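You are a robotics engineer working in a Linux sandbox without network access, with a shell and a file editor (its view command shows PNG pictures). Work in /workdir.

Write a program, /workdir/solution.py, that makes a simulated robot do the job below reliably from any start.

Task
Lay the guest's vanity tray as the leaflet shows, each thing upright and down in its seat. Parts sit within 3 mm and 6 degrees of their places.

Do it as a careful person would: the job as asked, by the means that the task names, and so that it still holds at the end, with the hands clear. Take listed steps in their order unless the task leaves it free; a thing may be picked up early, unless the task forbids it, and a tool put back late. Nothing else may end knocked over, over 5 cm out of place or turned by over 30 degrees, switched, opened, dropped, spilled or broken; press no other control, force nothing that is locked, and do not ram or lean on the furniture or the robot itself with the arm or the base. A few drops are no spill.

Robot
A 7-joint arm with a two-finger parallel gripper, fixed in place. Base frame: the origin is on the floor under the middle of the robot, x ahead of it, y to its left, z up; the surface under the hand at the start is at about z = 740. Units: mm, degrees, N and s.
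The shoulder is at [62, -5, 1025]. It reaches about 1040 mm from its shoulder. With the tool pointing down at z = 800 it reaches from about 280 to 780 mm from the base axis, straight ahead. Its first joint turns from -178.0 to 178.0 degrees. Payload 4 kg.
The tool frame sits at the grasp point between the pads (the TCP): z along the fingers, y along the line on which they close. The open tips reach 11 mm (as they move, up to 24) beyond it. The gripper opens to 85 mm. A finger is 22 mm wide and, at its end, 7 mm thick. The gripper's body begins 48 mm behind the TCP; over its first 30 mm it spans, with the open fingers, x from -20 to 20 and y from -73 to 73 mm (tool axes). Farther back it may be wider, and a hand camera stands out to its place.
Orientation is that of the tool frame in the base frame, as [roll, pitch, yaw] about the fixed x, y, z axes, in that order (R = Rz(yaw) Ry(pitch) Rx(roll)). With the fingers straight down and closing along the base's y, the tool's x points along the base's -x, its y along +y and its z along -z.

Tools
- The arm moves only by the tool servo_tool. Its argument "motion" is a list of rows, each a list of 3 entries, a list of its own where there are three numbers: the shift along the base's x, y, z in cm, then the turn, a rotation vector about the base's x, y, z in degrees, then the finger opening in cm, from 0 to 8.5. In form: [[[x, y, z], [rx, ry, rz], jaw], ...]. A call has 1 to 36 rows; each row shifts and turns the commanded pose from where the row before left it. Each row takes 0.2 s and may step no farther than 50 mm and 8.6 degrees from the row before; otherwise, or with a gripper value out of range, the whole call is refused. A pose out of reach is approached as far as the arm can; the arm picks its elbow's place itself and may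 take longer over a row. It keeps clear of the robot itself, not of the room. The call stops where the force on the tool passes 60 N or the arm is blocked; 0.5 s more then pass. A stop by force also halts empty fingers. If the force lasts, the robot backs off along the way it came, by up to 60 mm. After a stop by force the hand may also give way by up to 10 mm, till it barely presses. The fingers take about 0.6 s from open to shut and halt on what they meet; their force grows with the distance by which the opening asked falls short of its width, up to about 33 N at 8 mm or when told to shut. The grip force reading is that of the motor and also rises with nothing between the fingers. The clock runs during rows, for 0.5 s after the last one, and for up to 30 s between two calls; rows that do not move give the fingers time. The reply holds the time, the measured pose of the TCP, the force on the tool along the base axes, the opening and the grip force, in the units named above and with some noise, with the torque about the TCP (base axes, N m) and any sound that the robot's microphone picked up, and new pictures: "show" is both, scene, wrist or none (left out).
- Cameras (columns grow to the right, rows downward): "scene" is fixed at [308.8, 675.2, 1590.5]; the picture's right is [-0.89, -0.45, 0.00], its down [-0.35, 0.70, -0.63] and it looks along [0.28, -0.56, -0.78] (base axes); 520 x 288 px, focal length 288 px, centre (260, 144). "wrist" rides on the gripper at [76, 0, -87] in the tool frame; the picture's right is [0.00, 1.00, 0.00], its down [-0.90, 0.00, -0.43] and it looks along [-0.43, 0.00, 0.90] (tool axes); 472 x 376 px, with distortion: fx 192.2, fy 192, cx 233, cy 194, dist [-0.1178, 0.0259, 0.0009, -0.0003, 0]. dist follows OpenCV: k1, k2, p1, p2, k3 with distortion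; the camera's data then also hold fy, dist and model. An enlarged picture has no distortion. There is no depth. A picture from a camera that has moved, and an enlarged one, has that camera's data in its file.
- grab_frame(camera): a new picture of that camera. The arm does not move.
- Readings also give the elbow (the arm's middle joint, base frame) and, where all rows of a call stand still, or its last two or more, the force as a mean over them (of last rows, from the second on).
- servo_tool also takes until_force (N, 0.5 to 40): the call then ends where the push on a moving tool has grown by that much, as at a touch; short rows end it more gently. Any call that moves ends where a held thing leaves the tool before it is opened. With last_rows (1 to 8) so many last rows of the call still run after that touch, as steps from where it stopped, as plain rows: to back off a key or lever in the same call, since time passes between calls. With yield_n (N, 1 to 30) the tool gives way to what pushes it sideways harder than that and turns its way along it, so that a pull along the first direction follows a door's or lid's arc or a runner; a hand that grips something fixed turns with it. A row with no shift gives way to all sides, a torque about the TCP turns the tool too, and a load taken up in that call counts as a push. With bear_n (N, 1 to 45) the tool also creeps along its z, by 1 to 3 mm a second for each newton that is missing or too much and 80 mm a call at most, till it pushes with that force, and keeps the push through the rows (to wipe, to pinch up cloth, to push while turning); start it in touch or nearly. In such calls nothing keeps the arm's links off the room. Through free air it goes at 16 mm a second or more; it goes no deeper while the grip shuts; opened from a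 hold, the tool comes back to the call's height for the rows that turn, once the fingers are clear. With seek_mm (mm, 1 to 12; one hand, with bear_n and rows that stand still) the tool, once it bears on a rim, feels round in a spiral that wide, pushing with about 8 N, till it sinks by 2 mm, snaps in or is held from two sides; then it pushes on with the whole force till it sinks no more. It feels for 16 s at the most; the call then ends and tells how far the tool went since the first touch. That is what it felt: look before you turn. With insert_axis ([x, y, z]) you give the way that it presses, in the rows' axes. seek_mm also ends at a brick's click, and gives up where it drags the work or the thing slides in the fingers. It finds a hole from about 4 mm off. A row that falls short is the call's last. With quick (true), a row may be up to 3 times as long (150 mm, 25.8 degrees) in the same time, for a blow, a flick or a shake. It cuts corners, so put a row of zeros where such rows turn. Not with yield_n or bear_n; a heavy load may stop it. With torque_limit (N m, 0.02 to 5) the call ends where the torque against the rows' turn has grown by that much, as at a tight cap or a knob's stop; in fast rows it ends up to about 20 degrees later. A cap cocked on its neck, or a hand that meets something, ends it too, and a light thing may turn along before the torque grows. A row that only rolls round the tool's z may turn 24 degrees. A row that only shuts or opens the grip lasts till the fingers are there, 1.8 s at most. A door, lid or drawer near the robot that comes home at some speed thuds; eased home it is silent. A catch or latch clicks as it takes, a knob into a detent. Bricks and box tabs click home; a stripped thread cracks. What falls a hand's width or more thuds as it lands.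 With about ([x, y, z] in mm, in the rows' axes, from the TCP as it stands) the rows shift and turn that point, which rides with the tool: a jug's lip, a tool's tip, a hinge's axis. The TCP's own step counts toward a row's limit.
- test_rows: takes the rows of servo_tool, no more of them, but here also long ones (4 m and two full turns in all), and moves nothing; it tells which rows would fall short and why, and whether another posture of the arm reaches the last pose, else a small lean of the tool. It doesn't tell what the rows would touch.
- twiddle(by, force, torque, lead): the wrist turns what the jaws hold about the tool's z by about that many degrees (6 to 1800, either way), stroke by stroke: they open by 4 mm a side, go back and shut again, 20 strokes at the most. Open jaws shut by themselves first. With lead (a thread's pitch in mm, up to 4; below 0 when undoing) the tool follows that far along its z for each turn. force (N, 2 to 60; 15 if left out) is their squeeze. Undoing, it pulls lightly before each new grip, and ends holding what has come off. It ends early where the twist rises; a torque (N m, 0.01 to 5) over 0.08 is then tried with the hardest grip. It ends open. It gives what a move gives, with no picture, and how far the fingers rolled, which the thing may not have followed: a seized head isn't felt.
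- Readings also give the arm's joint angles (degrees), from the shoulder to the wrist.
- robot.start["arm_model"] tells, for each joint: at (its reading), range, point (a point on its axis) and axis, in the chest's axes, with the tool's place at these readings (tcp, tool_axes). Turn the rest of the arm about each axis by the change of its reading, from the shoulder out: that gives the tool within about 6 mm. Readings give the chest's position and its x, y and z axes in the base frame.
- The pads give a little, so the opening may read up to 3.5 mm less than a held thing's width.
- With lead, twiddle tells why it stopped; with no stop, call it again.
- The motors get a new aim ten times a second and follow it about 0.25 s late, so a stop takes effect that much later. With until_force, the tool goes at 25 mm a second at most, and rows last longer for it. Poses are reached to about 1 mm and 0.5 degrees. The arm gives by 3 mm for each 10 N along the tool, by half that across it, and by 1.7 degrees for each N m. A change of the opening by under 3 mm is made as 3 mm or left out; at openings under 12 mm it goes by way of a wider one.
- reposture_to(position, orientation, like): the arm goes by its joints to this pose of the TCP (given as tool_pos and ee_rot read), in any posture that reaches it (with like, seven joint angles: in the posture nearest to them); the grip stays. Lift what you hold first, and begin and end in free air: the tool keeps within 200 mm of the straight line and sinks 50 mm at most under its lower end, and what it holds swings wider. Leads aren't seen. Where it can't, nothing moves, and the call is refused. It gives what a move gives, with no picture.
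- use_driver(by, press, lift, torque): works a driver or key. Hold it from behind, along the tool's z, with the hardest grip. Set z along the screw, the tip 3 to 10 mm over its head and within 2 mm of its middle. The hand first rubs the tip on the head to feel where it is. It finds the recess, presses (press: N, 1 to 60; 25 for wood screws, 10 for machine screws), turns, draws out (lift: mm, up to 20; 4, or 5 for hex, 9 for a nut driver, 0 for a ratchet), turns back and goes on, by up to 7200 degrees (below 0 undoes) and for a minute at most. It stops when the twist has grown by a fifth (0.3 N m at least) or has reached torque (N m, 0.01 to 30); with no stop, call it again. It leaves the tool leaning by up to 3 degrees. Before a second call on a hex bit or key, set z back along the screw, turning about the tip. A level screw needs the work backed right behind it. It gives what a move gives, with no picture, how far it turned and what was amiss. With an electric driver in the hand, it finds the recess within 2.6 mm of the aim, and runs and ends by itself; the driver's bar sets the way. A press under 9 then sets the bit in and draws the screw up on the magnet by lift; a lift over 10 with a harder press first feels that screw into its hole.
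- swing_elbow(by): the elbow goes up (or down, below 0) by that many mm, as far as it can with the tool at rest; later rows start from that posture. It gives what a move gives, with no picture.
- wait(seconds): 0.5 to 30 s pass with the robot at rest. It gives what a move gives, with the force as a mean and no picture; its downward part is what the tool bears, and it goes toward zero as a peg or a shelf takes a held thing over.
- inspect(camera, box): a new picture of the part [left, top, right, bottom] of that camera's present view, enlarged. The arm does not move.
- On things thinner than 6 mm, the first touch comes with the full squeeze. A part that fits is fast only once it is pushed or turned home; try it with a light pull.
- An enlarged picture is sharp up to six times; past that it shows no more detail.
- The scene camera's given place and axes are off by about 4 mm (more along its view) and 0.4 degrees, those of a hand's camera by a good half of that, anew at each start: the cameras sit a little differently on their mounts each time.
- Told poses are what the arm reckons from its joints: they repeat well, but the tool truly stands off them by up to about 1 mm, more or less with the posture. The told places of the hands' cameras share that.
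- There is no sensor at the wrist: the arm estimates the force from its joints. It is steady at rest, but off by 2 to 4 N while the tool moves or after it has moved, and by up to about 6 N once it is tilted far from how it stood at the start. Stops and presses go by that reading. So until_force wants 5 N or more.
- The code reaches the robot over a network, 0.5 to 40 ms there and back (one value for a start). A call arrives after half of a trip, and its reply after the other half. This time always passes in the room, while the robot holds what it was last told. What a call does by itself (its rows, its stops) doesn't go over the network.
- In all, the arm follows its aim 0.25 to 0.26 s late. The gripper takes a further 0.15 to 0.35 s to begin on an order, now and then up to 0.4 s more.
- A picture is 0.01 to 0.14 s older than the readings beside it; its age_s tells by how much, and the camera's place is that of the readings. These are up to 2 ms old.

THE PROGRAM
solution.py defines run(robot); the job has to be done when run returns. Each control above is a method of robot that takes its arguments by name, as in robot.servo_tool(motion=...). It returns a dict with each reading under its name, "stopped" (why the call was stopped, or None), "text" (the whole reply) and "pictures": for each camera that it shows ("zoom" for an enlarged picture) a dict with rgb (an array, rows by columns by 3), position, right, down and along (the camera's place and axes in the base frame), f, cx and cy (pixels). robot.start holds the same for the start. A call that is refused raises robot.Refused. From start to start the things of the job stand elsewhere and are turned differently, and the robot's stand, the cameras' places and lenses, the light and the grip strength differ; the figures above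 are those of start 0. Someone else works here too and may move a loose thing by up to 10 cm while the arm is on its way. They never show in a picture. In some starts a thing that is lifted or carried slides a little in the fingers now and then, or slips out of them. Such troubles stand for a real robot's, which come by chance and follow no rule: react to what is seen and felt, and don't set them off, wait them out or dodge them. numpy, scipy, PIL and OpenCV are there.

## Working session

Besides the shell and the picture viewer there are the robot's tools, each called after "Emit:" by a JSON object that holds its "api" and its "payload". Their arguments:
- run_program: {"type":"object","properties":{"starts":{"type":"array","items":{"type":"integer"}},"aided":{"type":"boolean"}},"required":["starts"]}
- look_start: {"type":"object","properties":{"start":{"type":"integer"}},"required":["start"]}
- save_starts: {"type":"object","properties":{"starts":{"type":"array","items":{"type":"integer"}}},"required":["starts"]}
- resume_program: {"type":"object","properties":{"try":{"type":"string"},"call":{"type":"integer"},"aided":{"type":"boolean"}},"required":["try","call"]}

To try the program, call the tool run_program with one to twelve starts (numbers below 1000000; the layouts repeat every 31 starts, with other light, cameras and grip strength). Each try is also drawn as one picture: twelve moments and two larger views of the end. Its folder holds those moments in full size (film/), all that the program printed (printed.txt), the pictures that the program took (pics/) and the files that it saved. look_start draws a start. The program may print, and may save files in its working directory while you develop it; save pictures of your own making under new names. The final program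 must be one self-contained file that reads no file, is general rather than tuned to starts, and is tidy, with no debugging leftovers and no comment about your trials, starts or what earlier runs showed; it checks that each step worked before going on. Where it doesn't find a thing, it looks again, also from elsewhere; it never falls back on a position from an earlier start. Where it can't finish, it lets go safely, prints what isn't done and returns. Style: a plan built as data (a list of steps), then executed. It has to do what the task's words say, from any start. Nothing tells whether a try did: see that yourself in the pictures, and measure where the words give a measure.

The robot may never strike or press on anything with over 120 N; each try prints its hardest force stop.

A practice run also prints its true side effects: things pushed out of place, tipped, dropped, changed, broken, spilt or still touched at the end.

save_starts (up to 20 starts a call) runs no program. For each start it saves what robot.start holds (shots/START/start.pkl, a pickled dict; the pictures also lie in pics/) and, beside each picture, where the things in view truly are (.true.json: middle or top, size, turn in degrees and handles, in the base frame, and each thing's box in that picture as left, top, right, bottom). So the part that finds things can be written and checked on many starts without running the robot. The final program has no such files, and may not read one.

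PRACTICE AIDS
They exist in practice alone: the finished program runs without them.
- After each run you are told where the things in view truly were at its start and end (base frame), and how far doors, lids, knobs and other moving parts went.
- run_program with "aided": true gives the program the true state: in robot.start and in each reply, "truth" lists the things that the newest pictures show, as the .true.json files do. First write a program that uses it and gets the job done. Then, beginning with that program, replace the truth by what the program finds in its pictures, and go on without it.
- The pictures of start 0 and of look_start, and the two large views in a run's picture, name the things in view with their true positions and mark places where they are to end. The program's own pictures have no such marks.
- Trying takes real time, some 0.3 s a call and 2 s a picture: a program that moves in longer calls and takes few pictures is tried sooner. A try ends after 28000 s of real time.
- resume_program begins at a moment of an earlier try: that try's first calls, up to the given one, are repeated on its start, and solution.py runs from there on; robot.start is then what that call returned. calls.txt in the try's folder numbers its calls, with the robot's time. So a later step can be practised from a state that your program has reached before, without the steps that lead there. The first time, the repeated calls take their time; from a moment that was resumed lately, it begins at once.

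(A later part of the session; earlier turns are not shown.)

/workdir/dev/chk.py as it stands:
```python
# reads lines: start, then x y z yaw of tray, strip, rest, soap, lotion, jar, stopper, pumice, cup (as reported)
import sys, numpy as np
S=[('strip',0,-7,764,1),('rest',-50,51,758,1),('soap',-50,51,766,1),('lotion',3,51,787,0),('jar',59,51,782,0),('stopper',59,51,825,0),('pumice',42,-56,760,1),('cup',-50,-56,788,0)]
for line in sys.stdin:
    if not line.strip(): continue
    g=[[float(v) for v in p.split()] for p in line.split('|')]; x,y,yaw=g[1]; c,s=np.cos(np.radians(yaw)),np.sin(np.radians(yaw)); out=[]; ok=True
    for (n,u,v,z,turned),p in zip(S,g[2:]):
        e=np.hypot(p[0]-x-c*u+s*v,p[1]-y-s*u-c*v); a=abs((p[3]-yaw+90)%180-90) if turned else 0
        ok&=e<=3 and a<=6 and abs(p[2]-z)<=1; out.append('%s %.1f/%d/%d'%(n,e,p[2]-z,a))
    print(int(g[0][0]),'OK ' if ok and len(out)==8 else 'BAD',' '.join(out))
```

Emit:
{"api": "run_program", "payload": {"starts": [160,161,162,163,164,165,166,167,168,169,170,171]}}

```text
start 160: the program ran to its end; ended at 341 s after 196 calls; force stops 0; side effects: none; picture: runs/051_start160/film.png
truly, at the start (base frame, mm): vanity tray middle [605.0, 103.0, 751.0], turned -74.0 degrees; divider strip middle [573.0, 298.0, 762.0], turned 178.0 degrees; soap rest middle [517.0, 390.0, 756.0], turned -92.0 degrees; guest soap middle [637.0, 386.0, 760.0], turned -92.0 degrees; lotion miniature middle [569.0, -168.0, 785.0], turned -79.0 degrees; cotton jar middle [671.0, -244.0, 780.0], turned -79.0 degrees; jar stopper middle [583.0, -262.0, 759.0], turned -79.0 degrees; pumice stone middle [503.0, -219.0, 758.0], turned -79.0 degrees; rinsing cup middle [653.0, -152.0, 786.0], turned -79.0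 degrees; jar parts tray middle [588.0, -213.0, 746.0], turned -79.0 degrees
truly, at the end (base frame, mm): vanity tray middle [606.0, 103.0, 751.0], turned -74.0 degrees; divider strip middle [600.0, 100.0, 764.0], turned 105.0 degrees; soap rest middle [641.0, 165.0, 758.0], turned -74.0 degrees; guest soap middle [640.0, 165.0, 766.0], turned -74.0 degrees; lotion miniature middle [657.0, 113.0, 787.0], turned -48.0 degrees; cotton jar middle [672.0, 60.0, 782.0], turned -75.0 degrees; jar stopper middle [673.0, 60.0, 825.0], turned -44.0 degrees; pumice stone middle [563.0, 47.0, 760.0], turned -74.0 degrees; rinsing cup middle [539.0, 135.0, 788.0], turned -48.0 degrees; jar parts tray middle [588.0, -213.0, 746.0], turned -79.0 degrees; soap parts tray middle [575.0, 353.0, 748.0], turned -92.0 degrees
The tray is laid.

start 161: the program ran to its end; ended at 406 s after 233 calls; force stops 0; side effects: none; picture: runs/051_start161/film.png
truly, at the start (base frame, mm): vanity tray middle [591.0, 73.0, 751.0], turned -73.0 degrees; divider strip middle [561.0, 287.0, 762.0], turned -173.0 degrees; soap rest middle [490.0, 369.0, 756.0], turned -83.0 degrees; guest soap middle [609.0, 384.0, 760.0], turned -83.0 degrees; lotion miniature middle [592.0, -165.0, 785.0], turned -101.0 degrees; cotton jar middle [659.0, -273.0, 780.0], turned -101.0 degrees; jar stopper middle [570.0, -257.0, 759.0], turned -101.0 degrees; pumice stone middle [512.0, -188.0, 758.0], turned -101.0 degrees; rinsing cup middle [676.0, -181.0, 786.0], turned -101.0 degrees; jar parts tray middle [594.0, -213.0, 746.0], turned -101.0 degrees
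truly, at the end (base frame, mm): vanity tray middle [593.0, 73.0, 751.0], turned -73.0 degrees; divider strip middle [586.0, 70.0, 764.0], turned 107.0 degrees; soap rest middle [626.0, 136.0, 758.0], turned -73.0 degrees; guest soap middle [627.0, 136.0, 766.0], turned -74.0 degrees; lotion miniature middle [643.0, 85.0, 787.0], turned -69.0 degrees; cotton jar middle [659.0, 31.0, 782.0], turned -84.0 degrees; jar stopper middle [660.0, 31.0, 825.0], turned -69.0 degrees; pumice stone middle [552.0, 17.0, 760.0], turned -73.0 degrees; rinsing cup middle [525.0, 104.0, 788.0], turned -69.0 degrees; soap parts tray middle [554.0, 342.0, 748.0], turned -83.0 degrees; jar parts tray middle [594.0, -213.0, 746.0], turned -101.0 degrees
Trouble: the part slipped out of the fingers.
The tray is laid.

start 162: the program ran to its end; ended at 352 s after 202 calls; force stops 0; side effects: none; picture: runs/051_start162/film.png
truly, at the start (base frame, mm): vanity tray middle [585.0, 190.0, 751.0], turned -92.0 degrees; divider strip middle [588.0, 374.0, 762.0], turned -177.0 degrees; soap rest middle [524.0, 460.0, 756.0], turned -87.0 degrees; guest soap middle [643.0, 467.0, 760.0], turned -87.0 degrees; lotion miniature middle [593.0, -28.0, 785.0], turned -87.0 degrees; cotton jar middle [684.0, -117.0, 780.0], turned -87.0 degrees; jar stopper middle [594.0, -123.0, 759.0], turned -87.0 degrees; pumice stone middle [521.0, -70.0, 758.0], turned -87.0 degrees; rinsing cup middle [678.0, -23.0, 786.0], turned -87.0 degrees; jar parts tray middle [606.0, -75.0, 746.0], turned -87.0 degrees
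truly, at the end (base frame, mm): vanity tray middle [586.0, 190.0, 751.0], turned -92.0 degrees; divider strip middle [579.0, 190.0, 764.0], turned -92.0 degrees; soap rest middle [639.0, 238.0, 758.0], turned -93.0 degrees; guest soap middle [639.0, 238.0, 766.0], turned -93.0 degrees; lotion miniature middle [637.0, 185.0, 787.0], turned -88.0 degrees; cotton jar middle [635.0, 129.0, 782.0], turned -13.0 degrees; jar stopper middle [636.0, 129.0, 825.0], turned -59.0 degrees; pumice stone middle [529.0, 151.0, 760.0], turned 88.0 degrees; rinsing cup middle [532.0, 242.0, 788.0], turned -58.0 degrees; soap parts tray middle [585.0, 429.0, 748.0], turned -87.0 degrees; jar parts tray middle [606.0, -75.0, 746.0], turned -87.0 degrees
The tray is laid.

start 163: the program ran to its end; ended at 350 s after 196 calls; force stops 0; side effects: none; picture: runs/051_start163/film.png
truly, at the start (base frame, mm): vanity tray middle [561.0, 165.0, 751.0], turned -97.0 degrees; divider strip middle [472.0, 384.0, 762.0], turned 161.0 degrees; soap rest middle [444.0, 489.0, 756.0], turned -109.0 degrees; guest soap middle [557.0, 450.0, 760.0], turned -109.0 degrees; lotion miniature middle [528.0, -84.0, 785.0], turned -70.0 degrees; cotton jar middle [639.0, -144.0, 780.0], turned -70.0 degrees; jar stopper middle [555.0, -174.0, 759.0], turned -70.0 degrees; pumice stone middle [470.0, -144.0, 758.0], turned -70.0 degrees; rinsing cup middle [608.0, -56.0, 786.0], turned -70.0 degrees; jar parts tray middle [553.0, -125.0, 746.0], turned -70.0 degrees
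truly, at the end (base frame, mm): vanity tray middle [562.0, 166.0, 751.0], turned -97.0 degrees; divider strip middle [556.0, 166.0, 764.0], turned -97.0 degrees; soap rest middle [619.0, 210.0, 758.0], turned -97.0 degrees; guest soap middle [619.0, 209.0, 766.0], turned -96.0 degrees; lotion miniature middle [613.0, 156.0, 787.0], turned -63.0 degrees; cotton jar middle [606.0, 102.0, 782.0], turned -13.0 degrees; jar stopper middle [606.0, 101.0, 825.0], turned -48.0 degrees; pumice stone middle [502.0, 131.0, 760.0], turned 83.0 degrees; rinsing cup middle [513.0, 222.0, 788.0], turned -47.0 degrees; jar parts tray middle [553.0, -125.0, 746.0], turned -70.0 degrees; soap parts tray middle [489.0, 436.0, 748.0], turned -109.0 degrees
The tray is laid.

start 164: the program ran to its end; ended at 376 s after 222 calls; force stops 0; side effects: none; picture: runs/051_start164/film.png
truly, at the start (base frame, mm): vanity tray middle [608.0, 221.0, 751.0], turned -99.0 degrees; divider strip middle [578.0, 463.0, 762.0], turned -174.0 degrees; soap rest middle [509.0, 547.0, 756.0], turned -84.0 degrees; guest soap middle [629.0, 559.0, 760.0], turned -84.0 degrees; lotion miniature middle [611.0, -5.0, 785.0], turned -106.0 degrees; cotton jar middle [668.0, -118.0, 780.0], turned -106.0 degrees; jar stopper middle [581.0, -94.0, 759.0], turned -106.0 degrees; pumice stone middle [529.0, -21.0, 758.0], turned -106.0 degrees; rinsing cup middle [693.0, -28.0, 786.0], turned -106.0 degrees; jar parts tray middle [608.0, -53.0, 746.0], turned -106.0 degrees
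truly, at the end (base frame, mm): vanity tray middle [608.0, 221.0, 751.0], turned -99.0 degrees; divider strip middle [602.0, 222.0, 764.0], turned -99.0 degrees; soap rest middle [667.0, 262.0, 758.0], turned -99.0 degrees; guest soap middle [667.0, 262.0, 766.0], turned -99.0 degrees; lotion miniature middle [659.0, 210.0, 787.0], turned -69.0 degrees; cotton jar middle [651.0, 154.0, 782.0], turned -100.0 degrees; jar stopper middle [650.0, 154.0, 825.0], turned -70.0 degrees; pumice stone middle [547.0, 188.0, 760.0], turned -99.0 degrees; rinsing cup middle [561.0, 278.0, 788.0], turned -69.0 degrees; jar parts tray middle [608.0, -53.0, 746.0], turned -106.0 degrees; soap parts tray middle [573.0, 518.0, 748.0], turned -84.0 degrees
The tray is laid.

start 165: the program ran to its end; ended at 362 s after 213 calls; force stops 0; side effects: none; picture: runs/051_start165/film.png
truly, at the start (base frame, mm): vanity tray middle [610.0, 130.0, 751.0], turned -92.0 degrees; divider strip middle [568.0, 333.0, 762.0], turned 171.0 degrees; soap rest middle [524.0, 432.0, 756.0], turned -99.0 degrees; guest soap middle [642.0, 412.0, 760.0], turned -99.0 degrees; lotion miniature middle [585.0, -92.0, 785.0], turned -99.0 degrees; cotton jar middle [654.0, -198.0, 780.0], turned -99.0 degrees; jar stopper middle [566.0, -184.0, 759.0], turned -99.0 degrees; pumice stone middle [505.0, -116.0, 758.0], turned -99.0 degrees; rinsing cup middle [669.0, -105.0, 786.0], turned -99.0 degrees; jar parts tray middle [588.0, -140.0, 746.0], turned -99.0 degrees
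truly, at the end (base frame, mm): vanity tray middle [611.0, 129.0, 751.0], turned -92.0 degrees; divider strip middle [604.0, 129.0, 764.0], turned -92.0 degrees; soap rest middle [664.0, 177.0, 758.0], turned -92.0 degrees; guest soap middle [664.0, 176.0, 766.0], turned -92.0 degrees; lotion miniature middle [662.0, 123.0, 787.0], turned -86.0 degrees; cotton jar middle [661.0, 67.0, 782.0], turned -7.0 degrees; jar stopper middle [661.0, 67.0, 825.0], turned -72.0 degrees; pumice stone middle [554.0, 89.0, 760.0], turned 88.0 degrees; rinsing cup middle [558.0, 180.0, 788.0], turned -71.0 degrees; jar parts tray middle [588.0, -140.0, 746.0], turned -99.0 degrees; soap parts tray middle [578.0, 388.0, 748.0], turned -100.0 degrees
The tray is laid.

start 166: the program ran to its end; ended at 354 s after 198 calls; force stops 0; side effects: none; picture: runs/051_start166/film.png
truly, at the start (base frame, mm): vanity tray middle [662.0, 14.0, 751.0], turned -94.0 degrees; divider strip middle [679.0, 263.0, 762.0], turned -154.0 degrees; soap rest middle [586.0, 318.0, 756.0], turned -64.0 degrees; guest soap middle [693.0, 371.0, 760.0], turned -64.0 degrees; lotion miniature middle [626.0, -179.0, 785.0], turned -88.0 degrees; cotton jar middle [715.0, -269.0, 780.0], turned -88.0 degrees; jar stopper middle [625.0, -273.0, 759.0], turned -88.0 degrees; pumice stone middle [553.0, -219.0, 758.0], turned -88.0 degrees; rinsing cup middle [711.0, -175.0, 786.0], turned -88.0 degrees; jar parts tray middle [638.0, -225.0, 746.0], turned -88.0 degrees
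truly, at the end (base frame, mm): vanity tray middle [663.0, 14.0, 751.0], turned -94.0 degrees; divider strip middle [657.0, 16.0, 764.0], turned -94.0 degrees; soap rest middle [718.0, 62.0, 758.0], turned -94.0 degrees; guest soap middle [717.0, 61.0, 766.0], turned -94.0 degrees; lotion miniature middle [715.0, 8.0, 787.0], turned -77.0 degrees; cotton jar middle [711.0, -48.0, 782.0], turned -1.0 degrees; jar stopper middle [711.0, -48.0, 825.0], turned -61.0 degrees; pumice stone middle [604.0, -23.0, 760.0], turned 86.0 degrees; rinsing cup middle [611.0, 69.0, 788.0], turned -62.0 degrees; jar parts tray middle [638.0, -225.0, 746.0], turned -88.0 degrees; soap parts tray middle [655.0, 313.0, 748.0], turned -64.0 degrees
The tray is laid.

start 167: the program ran to its end; ended at 344 s after 199 calls; force stops 0; side effects: none; picture: runs/051_start167/film.png
truly, at the start (base frame, mm): vanity tray middle [543.0, 135.0, 751.0], turned -88.0 degrees; divider strip middle [498.0, 335.0, 762.0], turned -169.0 degrees; soap rest middle [422.0, 411.0, 756.0], turned -79.0 degrees; guest soap middle [540.0, 435.0, 760.0], turned -79.0 degrees; lotion miniature middle [541.0, -86.0, 785.0], turned -86.0 degrees; cotton jar middle [633.0, -174.0, 780.0], turned -86.0 degrees; jar stopper middle [543.0, -180.0, 759.0], turned -86.0 degrees; pumice stone middle [469.0, -128.0, 758.0], turned -86.0 degrees; rinsing cup middle [626.0, -80.0, 786.0], turned -86.0 degrees; jar parts tray middle [555.0, -132.0, 746.0], turned -86.0 degrees
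truly, at the end (base frame, mm): vanity tray middle [544.0, 135.0, 751.0], turned -88.0 degrees; divider strip middle [537.0, 133.0, 764.0], turned -88.0 degrees; soap rest middle [594.0, 187.0, 758.0], turned -88.0 degrees; guest soap middle [595.0, 187.0, 766.0], turned -89.0 degrees; lotion miniature middle [596.0, 134.0, 787.0], turned -54.0 degrees; cotton jar middle [597.0, 78.0, 782.0], turned -9.0 degrees; jar stopper middle [598.0, 78.0, 825.0], turned -69.0 degrees; pumice stone middle [490.0, 91.0, 760.0], turned 92.0 degrees; rinsing cup middle [486.0, 183.0, 788.0], turned -55.0 degrees; jar parts tray middle [555.0, -132.0, 746.0], turned -86.0 degrees; soap parts tray middle [488.0, 388.0, 748.0], turned -79.0 degrees; vanity tray leaflet middle [885.0, 191.0, 873.0], turned -73.0 degrees
The tray is laid.

start 168: the program ran to its end; ended at 492 s after 275 calls; force stops 0; side effects: none; picture: runs/051_start168/film.png
truly, at the start (base frame, mm): vanity tray middle [718.0, 125.0, 751.0], turned -89.0 degrees; divider strip middle [640.0, 317.0, 762.0], turned -176.0 degrees; soap rest middle [573.0, 402.0, 756.0], turned -86.0 degrees; guest soap middle [693.0, 412.0, 760.0], turned -86.0 degrees; lotion miniature middle [698.0, -87.0, 785.0], turned -75.0 degrees; cotton jar middle [804.0, -156.0, 780.0], turned -75.0 degrees; jar stopper middle [717.0, -179.0, 759.0], turned -75.0 degrees; pumice stone middle [635.0, -143.0, 758.0], turned -75.0 degrees; rinsing cup middle [780.0, -65.0, 786.0], turned -75.0 degrees
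truly, at the end (base frame, mm): vanity tray middle [719.0, 125.0, 751.0], turned -89.0 degrees; divider strip middle [712.0, 125.0, 764.0], turned -88.0 degrees; soap rest middle [768.0, 176.0, 758.0], turned -89.0 degrees; guest soap middle [768.0, 176.0, 766.0], turned -88.0 degrees; lotion miniature middle [771.0, 123.0, 787.0], turned -59.0 degrees; cotton jar middle [772.0, 67.0, 782.0], turned 1.0 degrees; jar stopper middle [772.0, 67.0, 825.0], turned -58.0 degrees; pumice stone middle [664.0, 82.0, 760.0], turned 91.0 degrees; rinsing cup middle [662.0, 174.0, 788.0], turned -59.0 degrees; soap parts tray middle [636.0, 372.0, 748.0], turned -86.0 degrees; jar parts tray middle [720.0, -130.0, 746.0], turned -75.0 degrees
Trouble: the part slipped out of the fingers.
Trouble: the part slipped out of the fingers.
The tray is laid.

start 169: the program ran to its end; ended at 384 s after 215 calls; force stops 0; side effects: none; picture: runs/051_start169/film.png
truly, at the start (base frame, mm): vanity tray middle [587.0, 120.0, 751.0], turned -94.0 degrees; divider strip middle [551.0, 305.0, 762.0], turned 179.0 degrees; soap rest middle [493.0, 395.0, 756.0], turned -91.0 degrees; guest soap middle [613.0, 394.0, 760.0], turned -91.0 degrees; lotion miniature middle [610.0, -104.0, 785.0], turned -80.0 degrees; cotton jar middle [709.0, -183.0, 780.0], turned -80.0 degrees; jar stopper middle [621.0, -198.0, 759.0], turned -80.0 degrees; pumice stone middle [542.0, -153.0, 758.0], turned -80.0 degrees; rinsing cup middle [694.0, -90.0, 786.0], turned -80.0 degrees; soap parts tray middle [552.0, 360.0, 748.0], turned -91.0 degrees
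truly, at the end (base frame, mm): vanity tray middle [587.0, 121.0, 751.0], turned -94.0 degrees; divider strip middle [580.0, 122.0, 764.0], turned -94.0 degrees; soap rest middle [642.0, 167.0, 758.0], turned -94.0 degrees; guest soap middle [642.0, 167.0, 766.0], turned -94.0 degrees; lotion miniature middle [639.0, 115.0, 787.0], turned -69.0 degrees; cotton jar middle [635.0, 60.0, 782.0], turned -9.0 degrees; jar stopper middle [635.0, 60.0, 825.0], turned -55.0 degrees; pumice stone middle [528.0, 82.0, 760.0], turned 86.0 degrees; rinsing cup middle [535.0, 174.0, 788.0], turned -40.0 degrees; jar parts tray middle [627.0, -149.0, 746.0], turned -80.0 degrees; soap parts tray middle [552.0, 359.0, 748.0], turned -91.0 degrees
The tray is laid.

start 170: the program ran to its end; ended at 355 s after 206 calls; force stops 0; side effects: none; picture: runs/051_start170/film.png
truly, at the start (base frame, mm): vanity tray middle [695.0, 97.0, 751.0], turned -74.0 degrees; divider strip middle [645.0, 340.0, 762.0], turned 161.0 degrees; soap rest middle [618.0, 444.0, 756.0], turned -109.0 degrees; guest soap middle [731.0, 405.0, 760.0], turned -109.0 degrees; lotion miniature middle [690.0, -137.0, 785.0], turned -81.0 degrees; cotton jar middle [789.0, -216.0, 780.0], turned -81.0 degrees; jar stopper middle [700.0, -231.0, 759.0], turned -81.0 degrees; pumice stone middle [622.0, -185.0, 758.0], turned -81.0 degrees; rinsing cup middle [774.0, -124.0, 786.0], turned -81.0 degrees
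truly, at the end (base frame, mm): vanity tray middle [695.0, 97.0, 751.0], turned -74.0 degrees; divider strip middle [689.0, 94.0, 764.0], turned 106.0 degrees; soap rest middle [730.0, 159.0, 758.0], turned -74.0 degrees; guest soap middle [729.0, 160.0, 766.0], turned -74.0 degrees; lotion miniature middle [746.0, 108.0, 787.0], turned -50.0 degrees; cotton jar middle [762.0, 55.0, 782.0], turned -79.0 degrees; jar stopper middle [762.0, 55.0, 825.0], turned -64.0 degrees; pumice stone middle [654.0, 40.0, 760.0], turned -73.0 degrees; rinsing cup middle [628.0, 129.0, 788.0], turned -50.0 degrees; soap parts tray middle [663.0, 392.0, 748.0], turned -109.0 degrees
The tray is laid.

start 171: the program ran to its end; ended at 358 s after 206 calls; force stops 0; side effects: none; picture: runs/051_start171/film.png
truly, at the start (base frame, mm): vanity tray middle [636.0, 104.0, 751.0], turned -90.0 degrees; divider strip middle [587.0, 320.0, 762.0], turned 158.0 degrees; soap rest middle [565.0, 426.0, 756.0], turned -112.0 degrees; guest soap middle [676.0, 381.0, 760.0], turned -112.0 degrees; lotion miniature middle [674.0, -170.0, 785.0], turned -94.0 degrees; cotton jar middle [752.0, -269.0, 780.0], turned -94.0 degrees; jar stopper middle [663.0, -263.0, 759.0], turned -94.0 degrees; pumice stone middle [596.0, -202.0, 758.0], turned -94.0 degrees; rinsing cup middle [759.0, -175.0, 786.0], turned -94.0 degrees; jar parts tray middle [681.0, -217.0, 746.0], turned -94.0 degrees
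truly, at the end (base frame, mm): vanity tray middle [637.0, 104.0, 751.0], turned -90.0 degrees; divider strip middle [630.0, 104.0, 764.0], turned -90.0 degrees; soap rest middle [689.0, 154.0, 758.0], turned -89.0 degrees; guest soap middle [689.0, 153.0, 766.0], turned -90.0 degrees; lotion miniature middle [689.0, 101.0, 787.0], turned -79.0 degrees; cotton jar middle [689.0, 44.0, 782.0], turned 0.0 degrees; jar stopper middle [689.0, 44.0, 825.0], turned -64.0 degrees; pumice stone middle [582.0, 62.0, 760.0], turned 90.0 degrees; rinsing cup middle [582.0, 154.0, 788.0], turned -64.0 degrees; soap parts tray middle [607.0, 370.0, 748.0], turned -112.0 degrees; jar parts tray middle [681.0, -217.0, 746.0], turned -94.0 degrees
The tray is laid.
```

```bash
cd /workdir; python3 dev/chk.py <<'E'
160|606 103 -74|600 100 764 105|641 165 758 -74|640 165 766 -74|657 113 787|672 60 782|673 60 825|563 47 760 -74|539 135 788
161|593 73 -73|586 70 764 107|626 136 758 -73|627 136 766 -74|643 85 787|659 31 782|660 31 825|552 17 760 -73|525 104 788
162|586 190 -92|579 190 764 -92|639 238 758 -93|639 238 766 -93|637 185 787|635 129 782|636 129 825|529 151 760 88|532 242 788
163|562 166 -97|556 166 764 -97|619 210 758 -97|619 209 766 -96|613 156 787|606 102 782|606 101 825|502 131 760 83|513 222 788
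164|608 221 -99|602 222 764 -99|667 262 758 -99|667 262 766 -99|659 210 787|651 154 782|650 154 825|547 188 760 -99|561 278 788
165|611 129 -92|604 129 764 -92|664 177 758 -92|664 176 766 -92|662 123 787|661 67 782|661 67 825|554 89 760 88|558 180 788
166|663 14 -94|657 16 764 -94|718 62 758 -94|717 61 766 -94|715 8 787|711 -48 782|711 -48 825|604 -23 760 86|611 69 788
167|544 135 -88|537 133 764 -88|594 187 758 -88|595 187 766 -89|596 134 787|597 78 782|598 78 825|490 91 760 92|486 183 788
168|719 125 -89|712 125 764 -88|768 176 758 -89|768 176 766 -88|771 123 787|772 67 782|772 67 825|664 82 760 91|662 174 788
169|587 121 -94|580 122 764 -94|642 167 758 -94|642 167 766 -94|639 115 787|635 60 782|635 60 825|528 82 760 86|535 174 788
170|695 97 -74|689 94 764 106|730 159 758 -74|729 160 766 -74|746 108 787|762 55 782|762 55 825|654 40 760 -73|628 129 788
171|637 104 -90|630 104 764 -90|689 154 758 -89|689 153 766 -90|689 101 787|689 44 782|689 44 825|582 62 760 90|582 154 788
E
md5sum solution.py
```

```text
160 OK  strip 1.3/0/1 rest 0.3/0/0 soap 1.2/0/0 lotion 1.6/0/0 jar 0.8/0/0 stopper 1.7/0/0 pumice 0.8/0/0 cup 0.9/0/0
161 OK  strip 1.0/0/0 rest 1.2/0/0 soap 0.3/0/1 lotion 0.4/0/0 jar 0.5/0/0 stopper 1.1/0/0 pumice 0.6/0/0 cup 0.5/0/0
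162 OK  strip 0.2/0/0 rest 0.3/0/1 soap 0.3/0/1 lotion 0.3/0/0 jar 0.3/0/0 stopper 1.1/0/0 pumice 1.1/0/0 cup 0.2/0/0
163 OK  strip 1.3/0/0 rest 0.7/0/0 soap 0.5/0/1 lotion 1.1/0/0 jar 1.0/0/0 stopper 0.6/0/0 pumice 0.7/0/0 cup 0.7/0/0
164 OK  strip 0.9/0/0 rest 0.9/0/0 soap 0.9/0/0 lotion 1.1/0/0 jar 2.0/0/0 stopper 1.1/0/0 pumice 0.9/0/0 cup 1.2/0/0
165 OK  strip 0.2/0/0 rest 0.3/0/0 soap 1.2/0/0 lotion 1.2/0/0 jar 1.7/0/0 stopper 1.7/0/0 pumice 0.4/0/0 cup 1.5/0/0
166 OK  strip 1.8/0/0 rest 1.8/0/0 soap 0.8/0/0 lotion 1.4/0/0 jar 1.3/0/0 stopper 1.3/0/0 pumice 1.0/0/0 cup 1.3/0/0
167 OK  strip 1.8/0/0 rest 0.8/0/0 soap 1.8/0/1 lotion 1.0/0/0 jar 0.2/0/0 stopper 1.0/0/0 pumice 0.5/0/0 cup 0.3/0/0
168 OK  strip 0.1/0/1 rest 1.1/0/0 soap 1.1/0/1 lotion 1.0/0/0 jar 1.0/0/0 stopper 1.0/0/0 pumice 0.3/0/0 cup 0.1/0/0
169 OK  strip 0.5/0/0 rest 0.7/0/0 soap 0.7/0/0 lotion 1.4/0/0 jar 1.9/0/0 stopper 1.9/0/0 pumice 1.0/0/0 cup 0.9/0/0
170 OK  strip 1.3/0/0 rest 0.3/0/0 soap 1.5/0/0 lotion 1.2/0/0 jar 1.8/0/0 stopper 1.8/0/0 pumice 1.7/0/1 cup 0.9/0/0
171 OK  strip 0.0/0/0 rest 1.0/0/1 soap 1.4/0/0 lotion 1.0/0/0 jar 1.4/0/0 stopper 1.4/0/0 pumice 1.0/0/0 cup 1.0/0/0
dac0acc6a71a3e7ddaf88a3ecc629d5e  solution.py
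```

View /workdir/runs/051_start168/film.png

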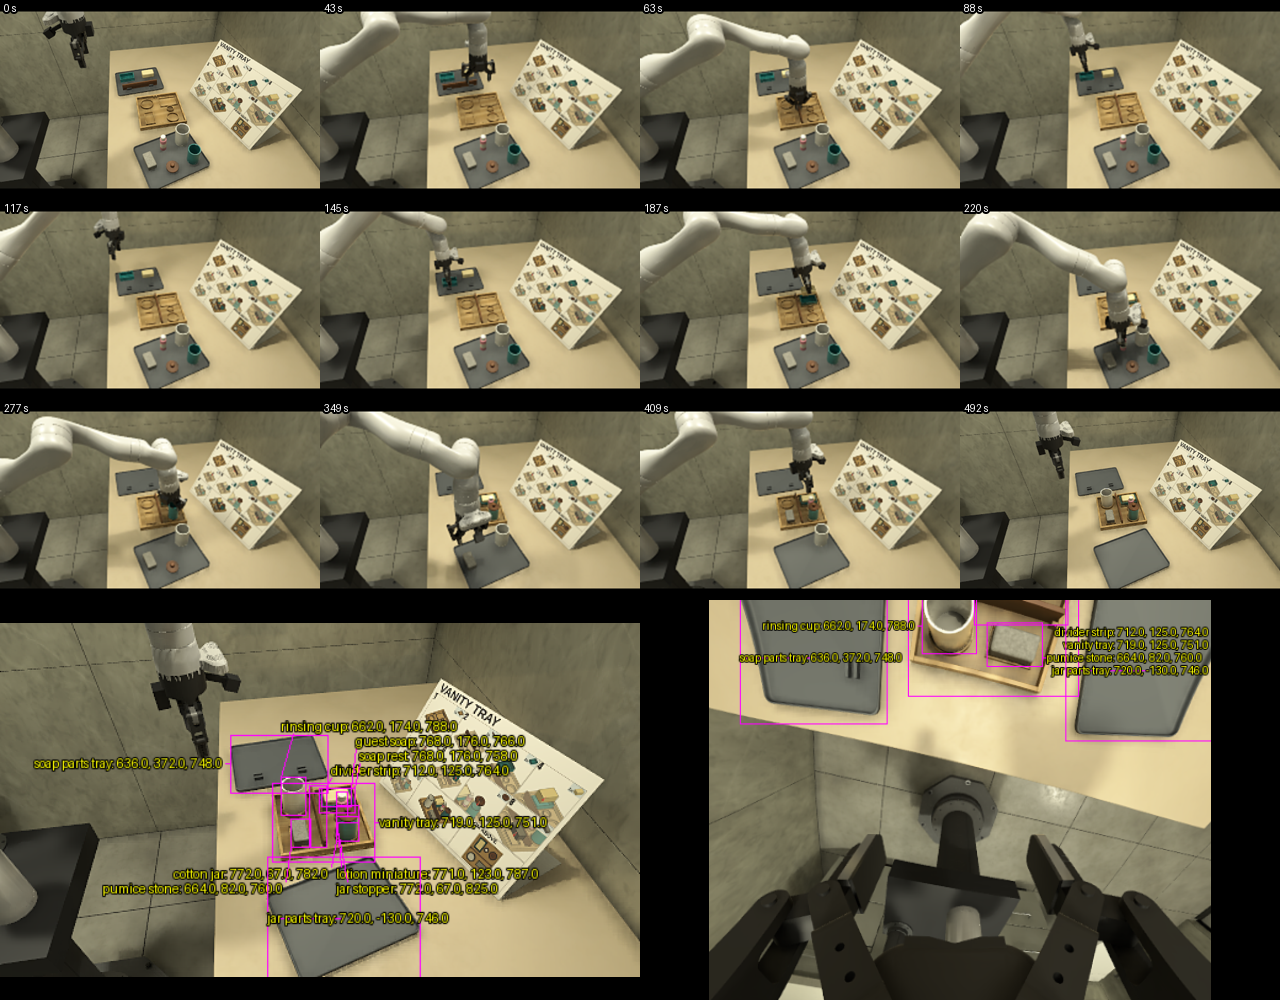

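View /workdir/runs/051_start161/film.png

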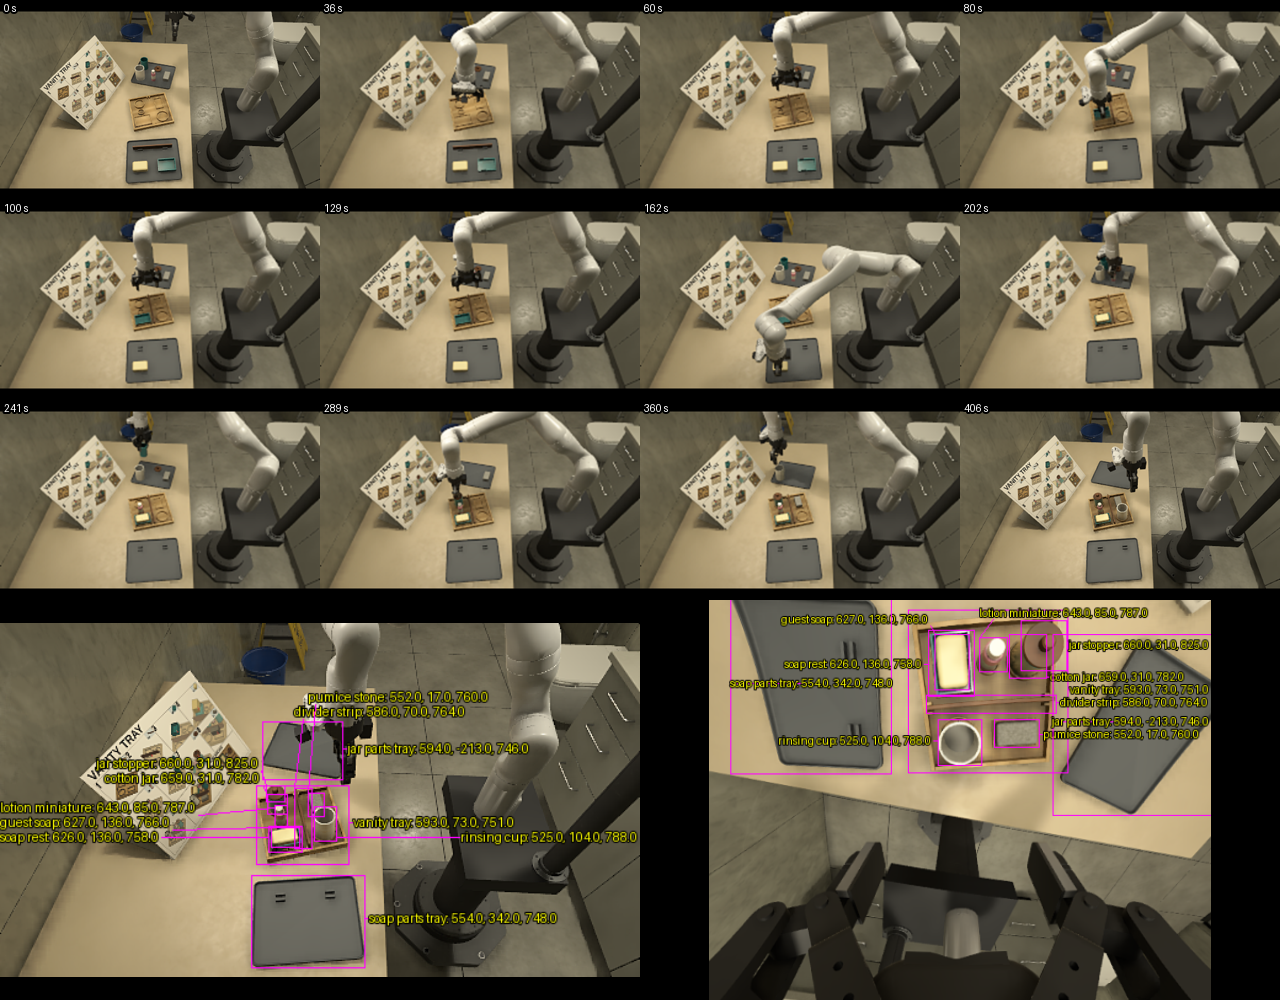

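Emit:
{"api": "run_program", "payload": {"starts": [172,173,174,175,176,177,178,179,180,181]}}

```text
start 172: the program ran to its end; ended at 345 s after 196 calls; force stops 0; side effects: none; picture: runs/052_start172/film.png
truly, at the start (base frame, mm): vanity tray middle [635.0, 120.0, 751.0], turned -90.0 degrees; divider strip middle [581.0, 294.0, 762.0], turned 178.0 degrees; soap rest middle [523.0, 386.0, 756.0], turned -92.0 degrees; guest soap middle [643.0, 383.0, 760.0], turned -92.0 degrees; lotion miniature middle [638.0, -104.0, 785.0], turned -70.0 degrees; cotton jar middle [749.0, -165.0, 780.0], turned -70.0 degrees; jar stopper middle [665.0, -195.0, 759.0], turned -70.0 degrees; pumice stone middle [580.0, -164.0, 758.0], turned -70.0 degrees; rinsing cup middle [718.0, -76.0, 786.0], turned -70.0 degrees; soap parts tray middle [582.0, 349.0, 748.0], turned -92.0 degrees
truly, at the end (base frame, mm): vanity tray middle [637.0, 120.0, 751.0], turned -90.0 degrees; divider strip middle [630.0, 120.0, 764.0], turned -90.0 degrees; soap rest middle [688.0, 170.0, 758.0], turned -90.0 degrees; guest soap middle [688.0, 169.0, 766.0], turned -90.0 degrees; lotion miniature middle [688.0, 117.0, 787.0], turned -56.0 degrees; cotton jar middle [688.0, 61.0, 782.0], turned 4.0 degrees; jar stopper middle [688.0, 61.0, 825.0], turned -56.0 degrees; pumice stone middle [581.0, 79.0, 760.0], turned 90.0 degrees; rinsing cup middle [580.0, 170.0, 788.0], turned -57.0 degrees; jar parts tray middle [663.0, -145.0, 746.0], turned -70.0 degrees; soap parts tray middle [582.0, 349.0, 748.0], turned -92.0 degrees
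The tray is laid.

start 173: the program ran to its end; ended at 348 s after 203 calls; force stops 0; side effects: none; picture: runs/052_start173/film.png
truly, at the start (base frame, mm): vanity tray middle [649.0, 85.0, 751.0], turned -81.0 degrees; divider strip middle [629.0, 317.0, 762.0], turned -166.0 degrees; soap rest middle [549.0, 389.0, 756.0], turned -76.0 degrees; guest soap middle [665.0, 419.0, 760.0], turned -76.0 degrees; lotion miniature middle [649.0, -129.0, 785.0], turned -84.0 degrees; cotton jar middle [744.0, -213.0, 780.0], turned -84.0 degrees; jar stopper middle [655.0, -223.0, 759.0], turned -84.0 degrees; pumice stone middle [579.0, -174.0, 758.0], turned -84.0 degrees; rinsing cup middle [734.0, -119.0, 786.0], turned -84.0 degrees; jar parts tray middle [665.0, -174.0, 746.0], turned -84.0 degrees
truly, at the end (base frame, mm): vanity tray middle [650.0, 84.0, 751.0], turned -81.0 degrees; divider strip middle [643.0, 82.0, 764.0], turned 99.0 degrees; soap rest middle [692.0, 141.0, 758.0], turned -81.0 degrees; guest soap middle [693.0, 142.0, 766.0], turned -82.0 degrees; lotion miniature middle [701.0, 90.0, 787.0], turned -60.0 degrees; cotton jar middle [710.0, 34.0, 782.0], turned 14.0 degrees; jar stopper middle [710.0, 34.0, 825.0], turned -59.0 degrees; pumice stone middle [601.0, 34.0, 760.0], turned -81.0 degrees; rinsing cup middle [587.0, 125.0, 788.0], turned -60.0 degrees; jar parts tray middle [665.0, -174.0, 746.0], turned -84.0 degrees; soap parts tray middle [616.0, 370.0, 748.0], turned -76.0 degrees
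The tray is laid.

start 174: the program ran to its end; ended at 361 s after 206 calls; force stops 0; side effects: none; picture: runs/052_start174/film.png
truly, at the start (base frame, mm): vanity tray middle [647.0, 139.0, 751.0], turned -97.0 degrees; divider strip middle [651.0, 357.0, 762.0], turned -171.0 degrees; soap rest middle [579.0, 437.0, 756.0], turned -81.0 degrees; guest soap middle [697.0, 454.0, 760.0], turned -81.0 degrees; lotion miniature middle [644.0, -125.0, 785.0], turned -104.0 degrees; cotton jar middle [703.0, -238.0, 780.0], turned -104.0 degrees; jar stopper middle [615.0, -215.0, 759.0], turned -104.0 degrees; pumice stone middle [562.0, -143.0, 758.0], turned -104.0 degrees; rinsing cup middle [726.0, -146.0, 786.0], turned -104.0 degrees; soap parts tray middle [643.0, 411.0, 748.0], turned -81.0 degrees
truly, at the end (base frame, mm): vanity tray middle [648.0, 139.0, 751.0], turned -97.0 degrees; divider strip middle [641.0, 141.0, 764.0], turned -97.0 degrees; soap rest middle [705.0, 182.0, 758.0], turned -97.0 degrees; guest soap middle [705.0, 182.0, 766.0], turned -97.0 degrees; lotion miniature middle [699.0, 130.0, 787.0], turned -96.0 degrees; cotton jar middle [692.0, 74.0, 782.0], turned -7.0 degrees; jar stopper middle [692.0, 74.0, 825.0], turned -81.0 degrees; pumice stone middle [588.0, 105.0, 760.0], turned 83.0 degrees; rinsing cup middle [598.0, 196.0, 788.0], turned -66.0 degrees; soap parts tray middle [643.0, 411.0, 748.0], turned -81.0 degrees
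The tray is laid.

start 175: the program ran to its end; ended at 463 s after 256 calls; force stops 0; side effects: none; picture: runs/052_start175/film.png
truly, at the start (base frame, mm): vanity tray middle [569.0, 196.0, 751.0], turned -88.0 degrees; divider strip middle [505.0, 453.0, 762.0], turned 155.0 degrees; soap rest middle [488.0, 560.0, 756.0], turned -115.0 degrees; guest soap middle [597.0, 510.0, 760.0], turned -115.0 degrees; lotion miniature middle [540.0, 16.0, 785.0], turned -88.0 degrees; cotton jar middle [628.0, -75.0, 780.0], turned -88.0 degrees; jar stopper middle [538.0, -79.0, 759.0], turned -88.0 degrees; pumice stone middle [466.0, -24.0, 758.0], turned -88.0 degrees; rinsing cup middle [625.0, 19.0, 786.0], turned -88.0 degrees; jar parts tray middle [552.0, -31.0, 746.0], turned -88.0 degrees
truly, at the end (base frame, mm): vanity tray middle [570.0, 196.0, 751.0], turned -88.0 degrees; divider strip middle [563.0, 196.0, 764.0], turned -87.0 degrees; soap rest middle [619.0, 248.0, 758.0], turned -88.0 degrees; guest soap middle [619.0, 248.0, 766.0], turned -87.0 degrees; lotion miniature middle [622.0, 195.0, 787.0], turned -85.0 degrees; cotton jar middle [624.0, 140.0, 782.0], turned 2.0 degrees; jar stopper middle [625.0, 140.0, 825.0], turned -55.0 degrees; pumice stone middle [517.0, 153.0, 760.0], turned 93.0 degrees; rinsing cup middle [513.0, 244.0, 788.0], turned -56.0 degrees; jar parts tray middle [552.0, -31.0, 746.0], turned -88.0 degrees; soap parts tray middle [528.0, 503.0, 748.0], turned -115.0 degrees
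Trouble: the part slipped out of the fingers.
Trouble: the part slipped out of the fingers.
The tray is laid.

start 176: the program ran to its end; ended at 499 s after 276 calls; force stops 0; side effects: none; picture: runs/052_start176/film.png
truly, at the start (base frame, mm): vanity tray middle [639.0, 226.0, 751.0], turned -92.0 degrees; divider strip middle [644.0, 421.0, 762.0], turned -171.0 degrees; soap rest middle [571.0, 501.0, 756.0], turned -81.0 degrees; guest soap middle [690.0, 519.0, 760.0], turned -81.0 degrees; lotion miniature middle [639.0, 12.0, 785.0], turned -86.0 degrees; cotton jar middle [730.0, -76.0, 780.0], turned -86.0 degrees; jar stopper middle [640.0, -83.0, 759.0], turned -86.0 degrees; pumice stone middle [567.0, -31.0, 758.0], turned -86.0 degrees; rinsing cup middle [724.0, 18.0, 786.0], turned -86.0 degrees; soap parts tray middle [636.0, 475.0, 748.0], turned -81.0 degrees
truly, at the end (base frame, mm): vanity tray middle [640.0, 227.0, 751.0], turned -92.0 degrees; divider strip middle [634.0, 226.0, 764.0], turned -92.0 degrees; soap rest middle [692.0, 275.0, 758.0], turned -91.0 degrees; guest soap middle [691.0, 275.0, 766.0], turned -92.0 degrees; lotion miniature middle [692.0, 221.0, 787.0], turned -88.0 degrees; cotton jar middle [690.0, 166.0, 782.0], turned -9.0 degrees; jar stopper middle [691.0, 166.0, 825.0], turned -58.0 degrees; pumice stone middle [583.0, 187.0, 760.0], turned 88.0 degrees; rinsing cup middle [586.0, 279.0, 788.0], turned -54.0 degrees; jar parts tray middle [652.0, -34.0, 746.0], turned -86.0 degrees; soap parts tray middle [636.0, 475.0, 748.0], turned -81.0 degrees
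Trouble: the part slipped out of the fingers.
Trouble: the part slipped out of the fingers.
The tray is laid.

start 177: the program ran to its end; ended at 344 s after 196 calls; force stops 0; side effects: none; picture: runs/052_start177/film.png
truly, at the start (base frame, mm): vanity tray middle [609.0, 87.0, 751.0], turned -91.0 degrees; divider strip middle [530.0, 312.0, 762.0], turned -175.0 degrees; soap rest middle [463.0, 396.0, 756.0], turned -85.0 degrees; guest soap middle [582.0, 407.0, 760.0], turned -85.0 degrees; lotion miniature middle [574.0, -132.0, 785.0], turned -75.0 degrees; cotton jar middle [680.0, -201.0, 780.0], turned -75.0 degrees; jar stopper middle [593.0, -224.0, 759.0], turned -75.0 degrees; pumice stone middle [511.0, -187.0, 758.0], turned -75.0 degrees; rinsing cup middle [656.0, -110.0, 786.0], turned -75.0 degrees; jar parts tray middle [596.0, -174.0, 746.0], turned -75.0 degrees; soap parts tray middle [526.0, 367.0, 748.0], turned -85.0 degrees; vanity tray leaflet middle [934.0, 122.0, 873.0], turned -90.0 degrees
truly, at the end (base frame, mm): vanity tray middle [610.0, 86.0, 751.0], turned -91.0 degrees; divider strip middle [603.0, 87.0, 764.0], turned -91.0 degrees; soap rest middle [662.0, 136.0, 758.0], turned -91.0 degrees; guest soap middle [662.0, 135.0, 766.0], turned -91.0 degrees; lotion miniature middle [661.0, 82.0, 787.0], turned -61.0 degrees; cotton jar middle [660.0, 27.0, 782.0], turned -1.0 degrees; jar stopper middle [661.0, 27.0, 825.0], turned -46.0 degrees; pumice stone middle [553.0, 46.0, 760.0], turned 89.0 degrees; rinsing cup middle [555.0, 137.0, 788.0], turned -46.0 degrees; jar parts tray middle [596.0, -174.0, 746.0], turned -75.0 degrees; soap parts tray middle [526.0, 367.0, 748.0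], turned -85.0 degrees
The tray is laid.

start 178: the program ran to its end; ended at 359 s after 209 calls; force stops 0; side effects: none; picture: runs/052_start178/film.png
truly, at the start (base frame, mm): vanity tray middle [618.0, 199.0, 751.0], turned -94.0 degrees; divider strip middle [571.0, 390.0, 762.0], turned 179.0 degrees; soap rest middle [512.0, 481.0, 756.0], turned -91.0 degrees; guest soap middle [632.0, 480.0, 760.0], turned -91.0 degrees; lotion miniature middle [606.0, -79.0, 785.0], turned -101.0 degrees; cotton jar middle [671.0, -188.0, 780.0], turned -101.0 degrees; jar stopper middle [583.0, -170.0, 759.0], turned -101.0 degrees; pumice stone middle [525.0, -101.0, 758.0], turned -101.0 degrees; rinsing cup middle [689.0, -96.0, 786.0], turned -101.0 degrees; jar parts tray middle [607.0, -127.0, 746.0], turned -101.0 degrees
truly, at the end (base frame, mm): vanity tray middle [619.0, 199.0, 751.0], turned -94.0 degrees; divider strip middle [612.0, 200.0, 764.0], turned -94.0 degrees; soap rest middle [674.0, 245.0, 758.0], turned -93.0 degrees; guest soap middle [674.0, 245.0, 766.0], turned -93.0 degrees; lotion miniature middle [671.0, 192.0, 787.0], turned -90.0 degrees; cotton jar middle [667.0, 136.0, 782.0], turned -44.0 degrees; jar stopper middle [668.0, 137.0, 825.0], turned -67.0 degrees; pumice stone middle [561.0, 161.0, 760.0], turned 86.0 degrees; rinsing cup middle [567.0, 253.0, 788.0], turned -60.0 degrees; jar parts tray middle [607.0, -127.0, 746.0], turned -101.0 degrees; soap parts tray middle [571.0, 446.0, 748.0], turned -91.0 degrees
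The tray is laid.

start 179: the program ran to its end; ended at 358 s after 214 calls; force stops 0; side effects: none; picture: runs/052_start179/film.png
truly, at the start (base frame, mm): vanity tray middle [649.0, 202.0, 751.0], turned -88.0 degrees; divider strip middle [603.0, 394.0, 762.0], turned -168.0 degrees; soap rest middle [525.0, 470.0, 756.0], turned -78.0 degrees; guest soap middle [643.0, 494.0, 760.0], turned -78.0 degrees; lotion miniature middle [653.0, -65.0, 785.0], turned -83.0 degrees; cotton jar middle [749.0, -147.0, 780.0], turned -83.0 degrees; jar stopper middle [660.0, -158.0, 759.0], turned -83.0 degrees; pumice stone middle [583.0, -110.0, 758.0], turned -83.0 degrees; rinsing cup middle [737.0, -54.0, 786.0], turned -83.0 degrees; jar parts tray middle [669.0, -110.0, 746.0], turned -83.0 degrees
truly, at the end (base frame, mm): vanity tray middle [651.0, 203.0, 751.0], turned -88.0 degrees; divider strip middle [645.0, 202.0, 764.0], turned -88.0 degrees; soap rest middle [700.0, 254.0, 758.0], turned -88.0 degrees; guest soap middle [701.0, 255.0, 766.0], turned -88.0 degrees; lotion miniature middle [703.0, 202.0, 787.0], turned -80.0 degrees; cotton jar middle [705.0, 146.0, 782.0], turned -5.0 degrees; jar stopper middle [705.0, 146.0, 825.0], turned -51.0 degrees; pumice stone middle [597.0, 159.0, 760.0], turned 92.0 degrees; rinsing cup middle [593.0, 251.0, 788.0], turned -50.0 degrees; soap parts tray middle [591.0, 448.0, 748.0], turned -78.0 degrees
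The tray is laid.

start 180: the program ran to its end; ended at 470 s after 271 calls; force stops 0; side effects: none; picture: runs/052_start180/film.png
truly, at the start (base frame, mm): vanity tray middle [716.0, 61.0, 751.0], turned -88.0 degrees; divider strip middle [713.0, 272.0, 762.0], turned -164.0 degrees; soap rest middle [630.0, 341.0, 756.0], turned -74.0 degrees; guest soap middle [746.0, 375.0, 760.0], turned -74.0 degrees; lotion miniature middle [675.0, -188.0, 785.0], turned -87.0 degrees; cotton jar middle [765.0, -277.0, 780.0], turned -87.0 degrees; jar stopper middle [675.0, -282.0, 759.0], turned -87.0 degrees; pumice stone middle [602.0, -229.0, 758.0], turned -87.0 degrees; rinsing cup middle [760.0, -183.0, 786.0], turned -87.0 degrees; soap parts tray middle [698.0, 325.0, 748.0], turned -74.0 degrees
truly, at the end (base frame, mm): vanity tray middle [718.0, 61.0, 751.0], turned -88.0 degrees; divider strip middle [711.0, 61.0, 764.0], turned -88.0 degrees; soap rest middle [767.0, 113.0, 758.0], turned -87.0 degrees; guest soap middle [766.0, 113.0, 766.0], turned -88.0 degrees; lotion miniature middle [770.0, 61.0, 787.0], turned -70.0 degrees; cotton jar middle [772.0, 3.0, 782.0], turned 3.0 degrees; jar stopper middle [772.0, 3.0, 825.0], turned -58.0 degrees; pumice stone middle [664.0, 17.0, 760.0], turned 92.0 degrees; rinsing cup middle [660.0, 109.0, 788.0], turned -55.0 degrees; soap parts tray middle [698.0, 325.0, 748.0], turned -74.0 degrees
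Trouble: the part slipped out of the fingers.
The tray is laid.

start 181: the program ran to its end; ended at 350 s after 205 calls; force stops 0; side effects: none; picture: runs/052_start181/film.png
truly, at the start (base frame, mm): vanity tray middle [670.0, 115.0, 751.0], turned -86.0 degrees; divider strip middle [606.0, 335.0, 762.0], turned -171.0 degrees; soap rest middle [532.0, 415.0, 756.0], turned -81.0 degrees; guest soap middle [651.0, 433.0, 760.0], turned -81.0 degrees; lotion miniature middle [655.0, -123.0, 785.0], turned -83.0 degrees; cotton jar middle [751.0, -206.0, 780.0], turned -83.0 degrees; jar stopper middle [661.0, -217.0, 759.0], turned -83.0 degrees; pumice stone middle [585.0, -169.0, 758.0], turned -83.0 degrees; rinsing cup middle [739.0, -113.0, 786.0], turned -83.0 degrees; jar parts tray middle [670.0, -169.0, 746.0], turned -83.0 degrees
truly, at the end (base frame, mm): vanity tray middle [671.0, 115.0, 751.0], turned -86.0 degrees; divider strip middle [664.0, 115.0, 764.0], turned -86.0 degrees; soap rest middle [719.0, 168.0, 758.0], turned -86.0 degrees; guest soap middle [718.0, 168.0, 766.0], turned -86.0 degrees; lotion miniature middle [723.0, 115.0, 787.0], turned -64.0 degrees; cotton jar middle [727.0, 59.0, 782.0], turned -4.0 degrees; jar stopper middle [727.0, 59.0, 825.0], turned -64.0 degrees; pumice stone middle [619.0, 69.0, 760.0], turned 94.0 degrees; rinsing cup middle [612.0, 160.0, 788.0], turned -49.0 degrees; soap parts tray middle [597.0, 389.0, 748.0], turned -81.0 degrees; jar parts tray middle [670.0, -169.0, 746.0], turned -83.0 degrees
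The tray is laid.
```

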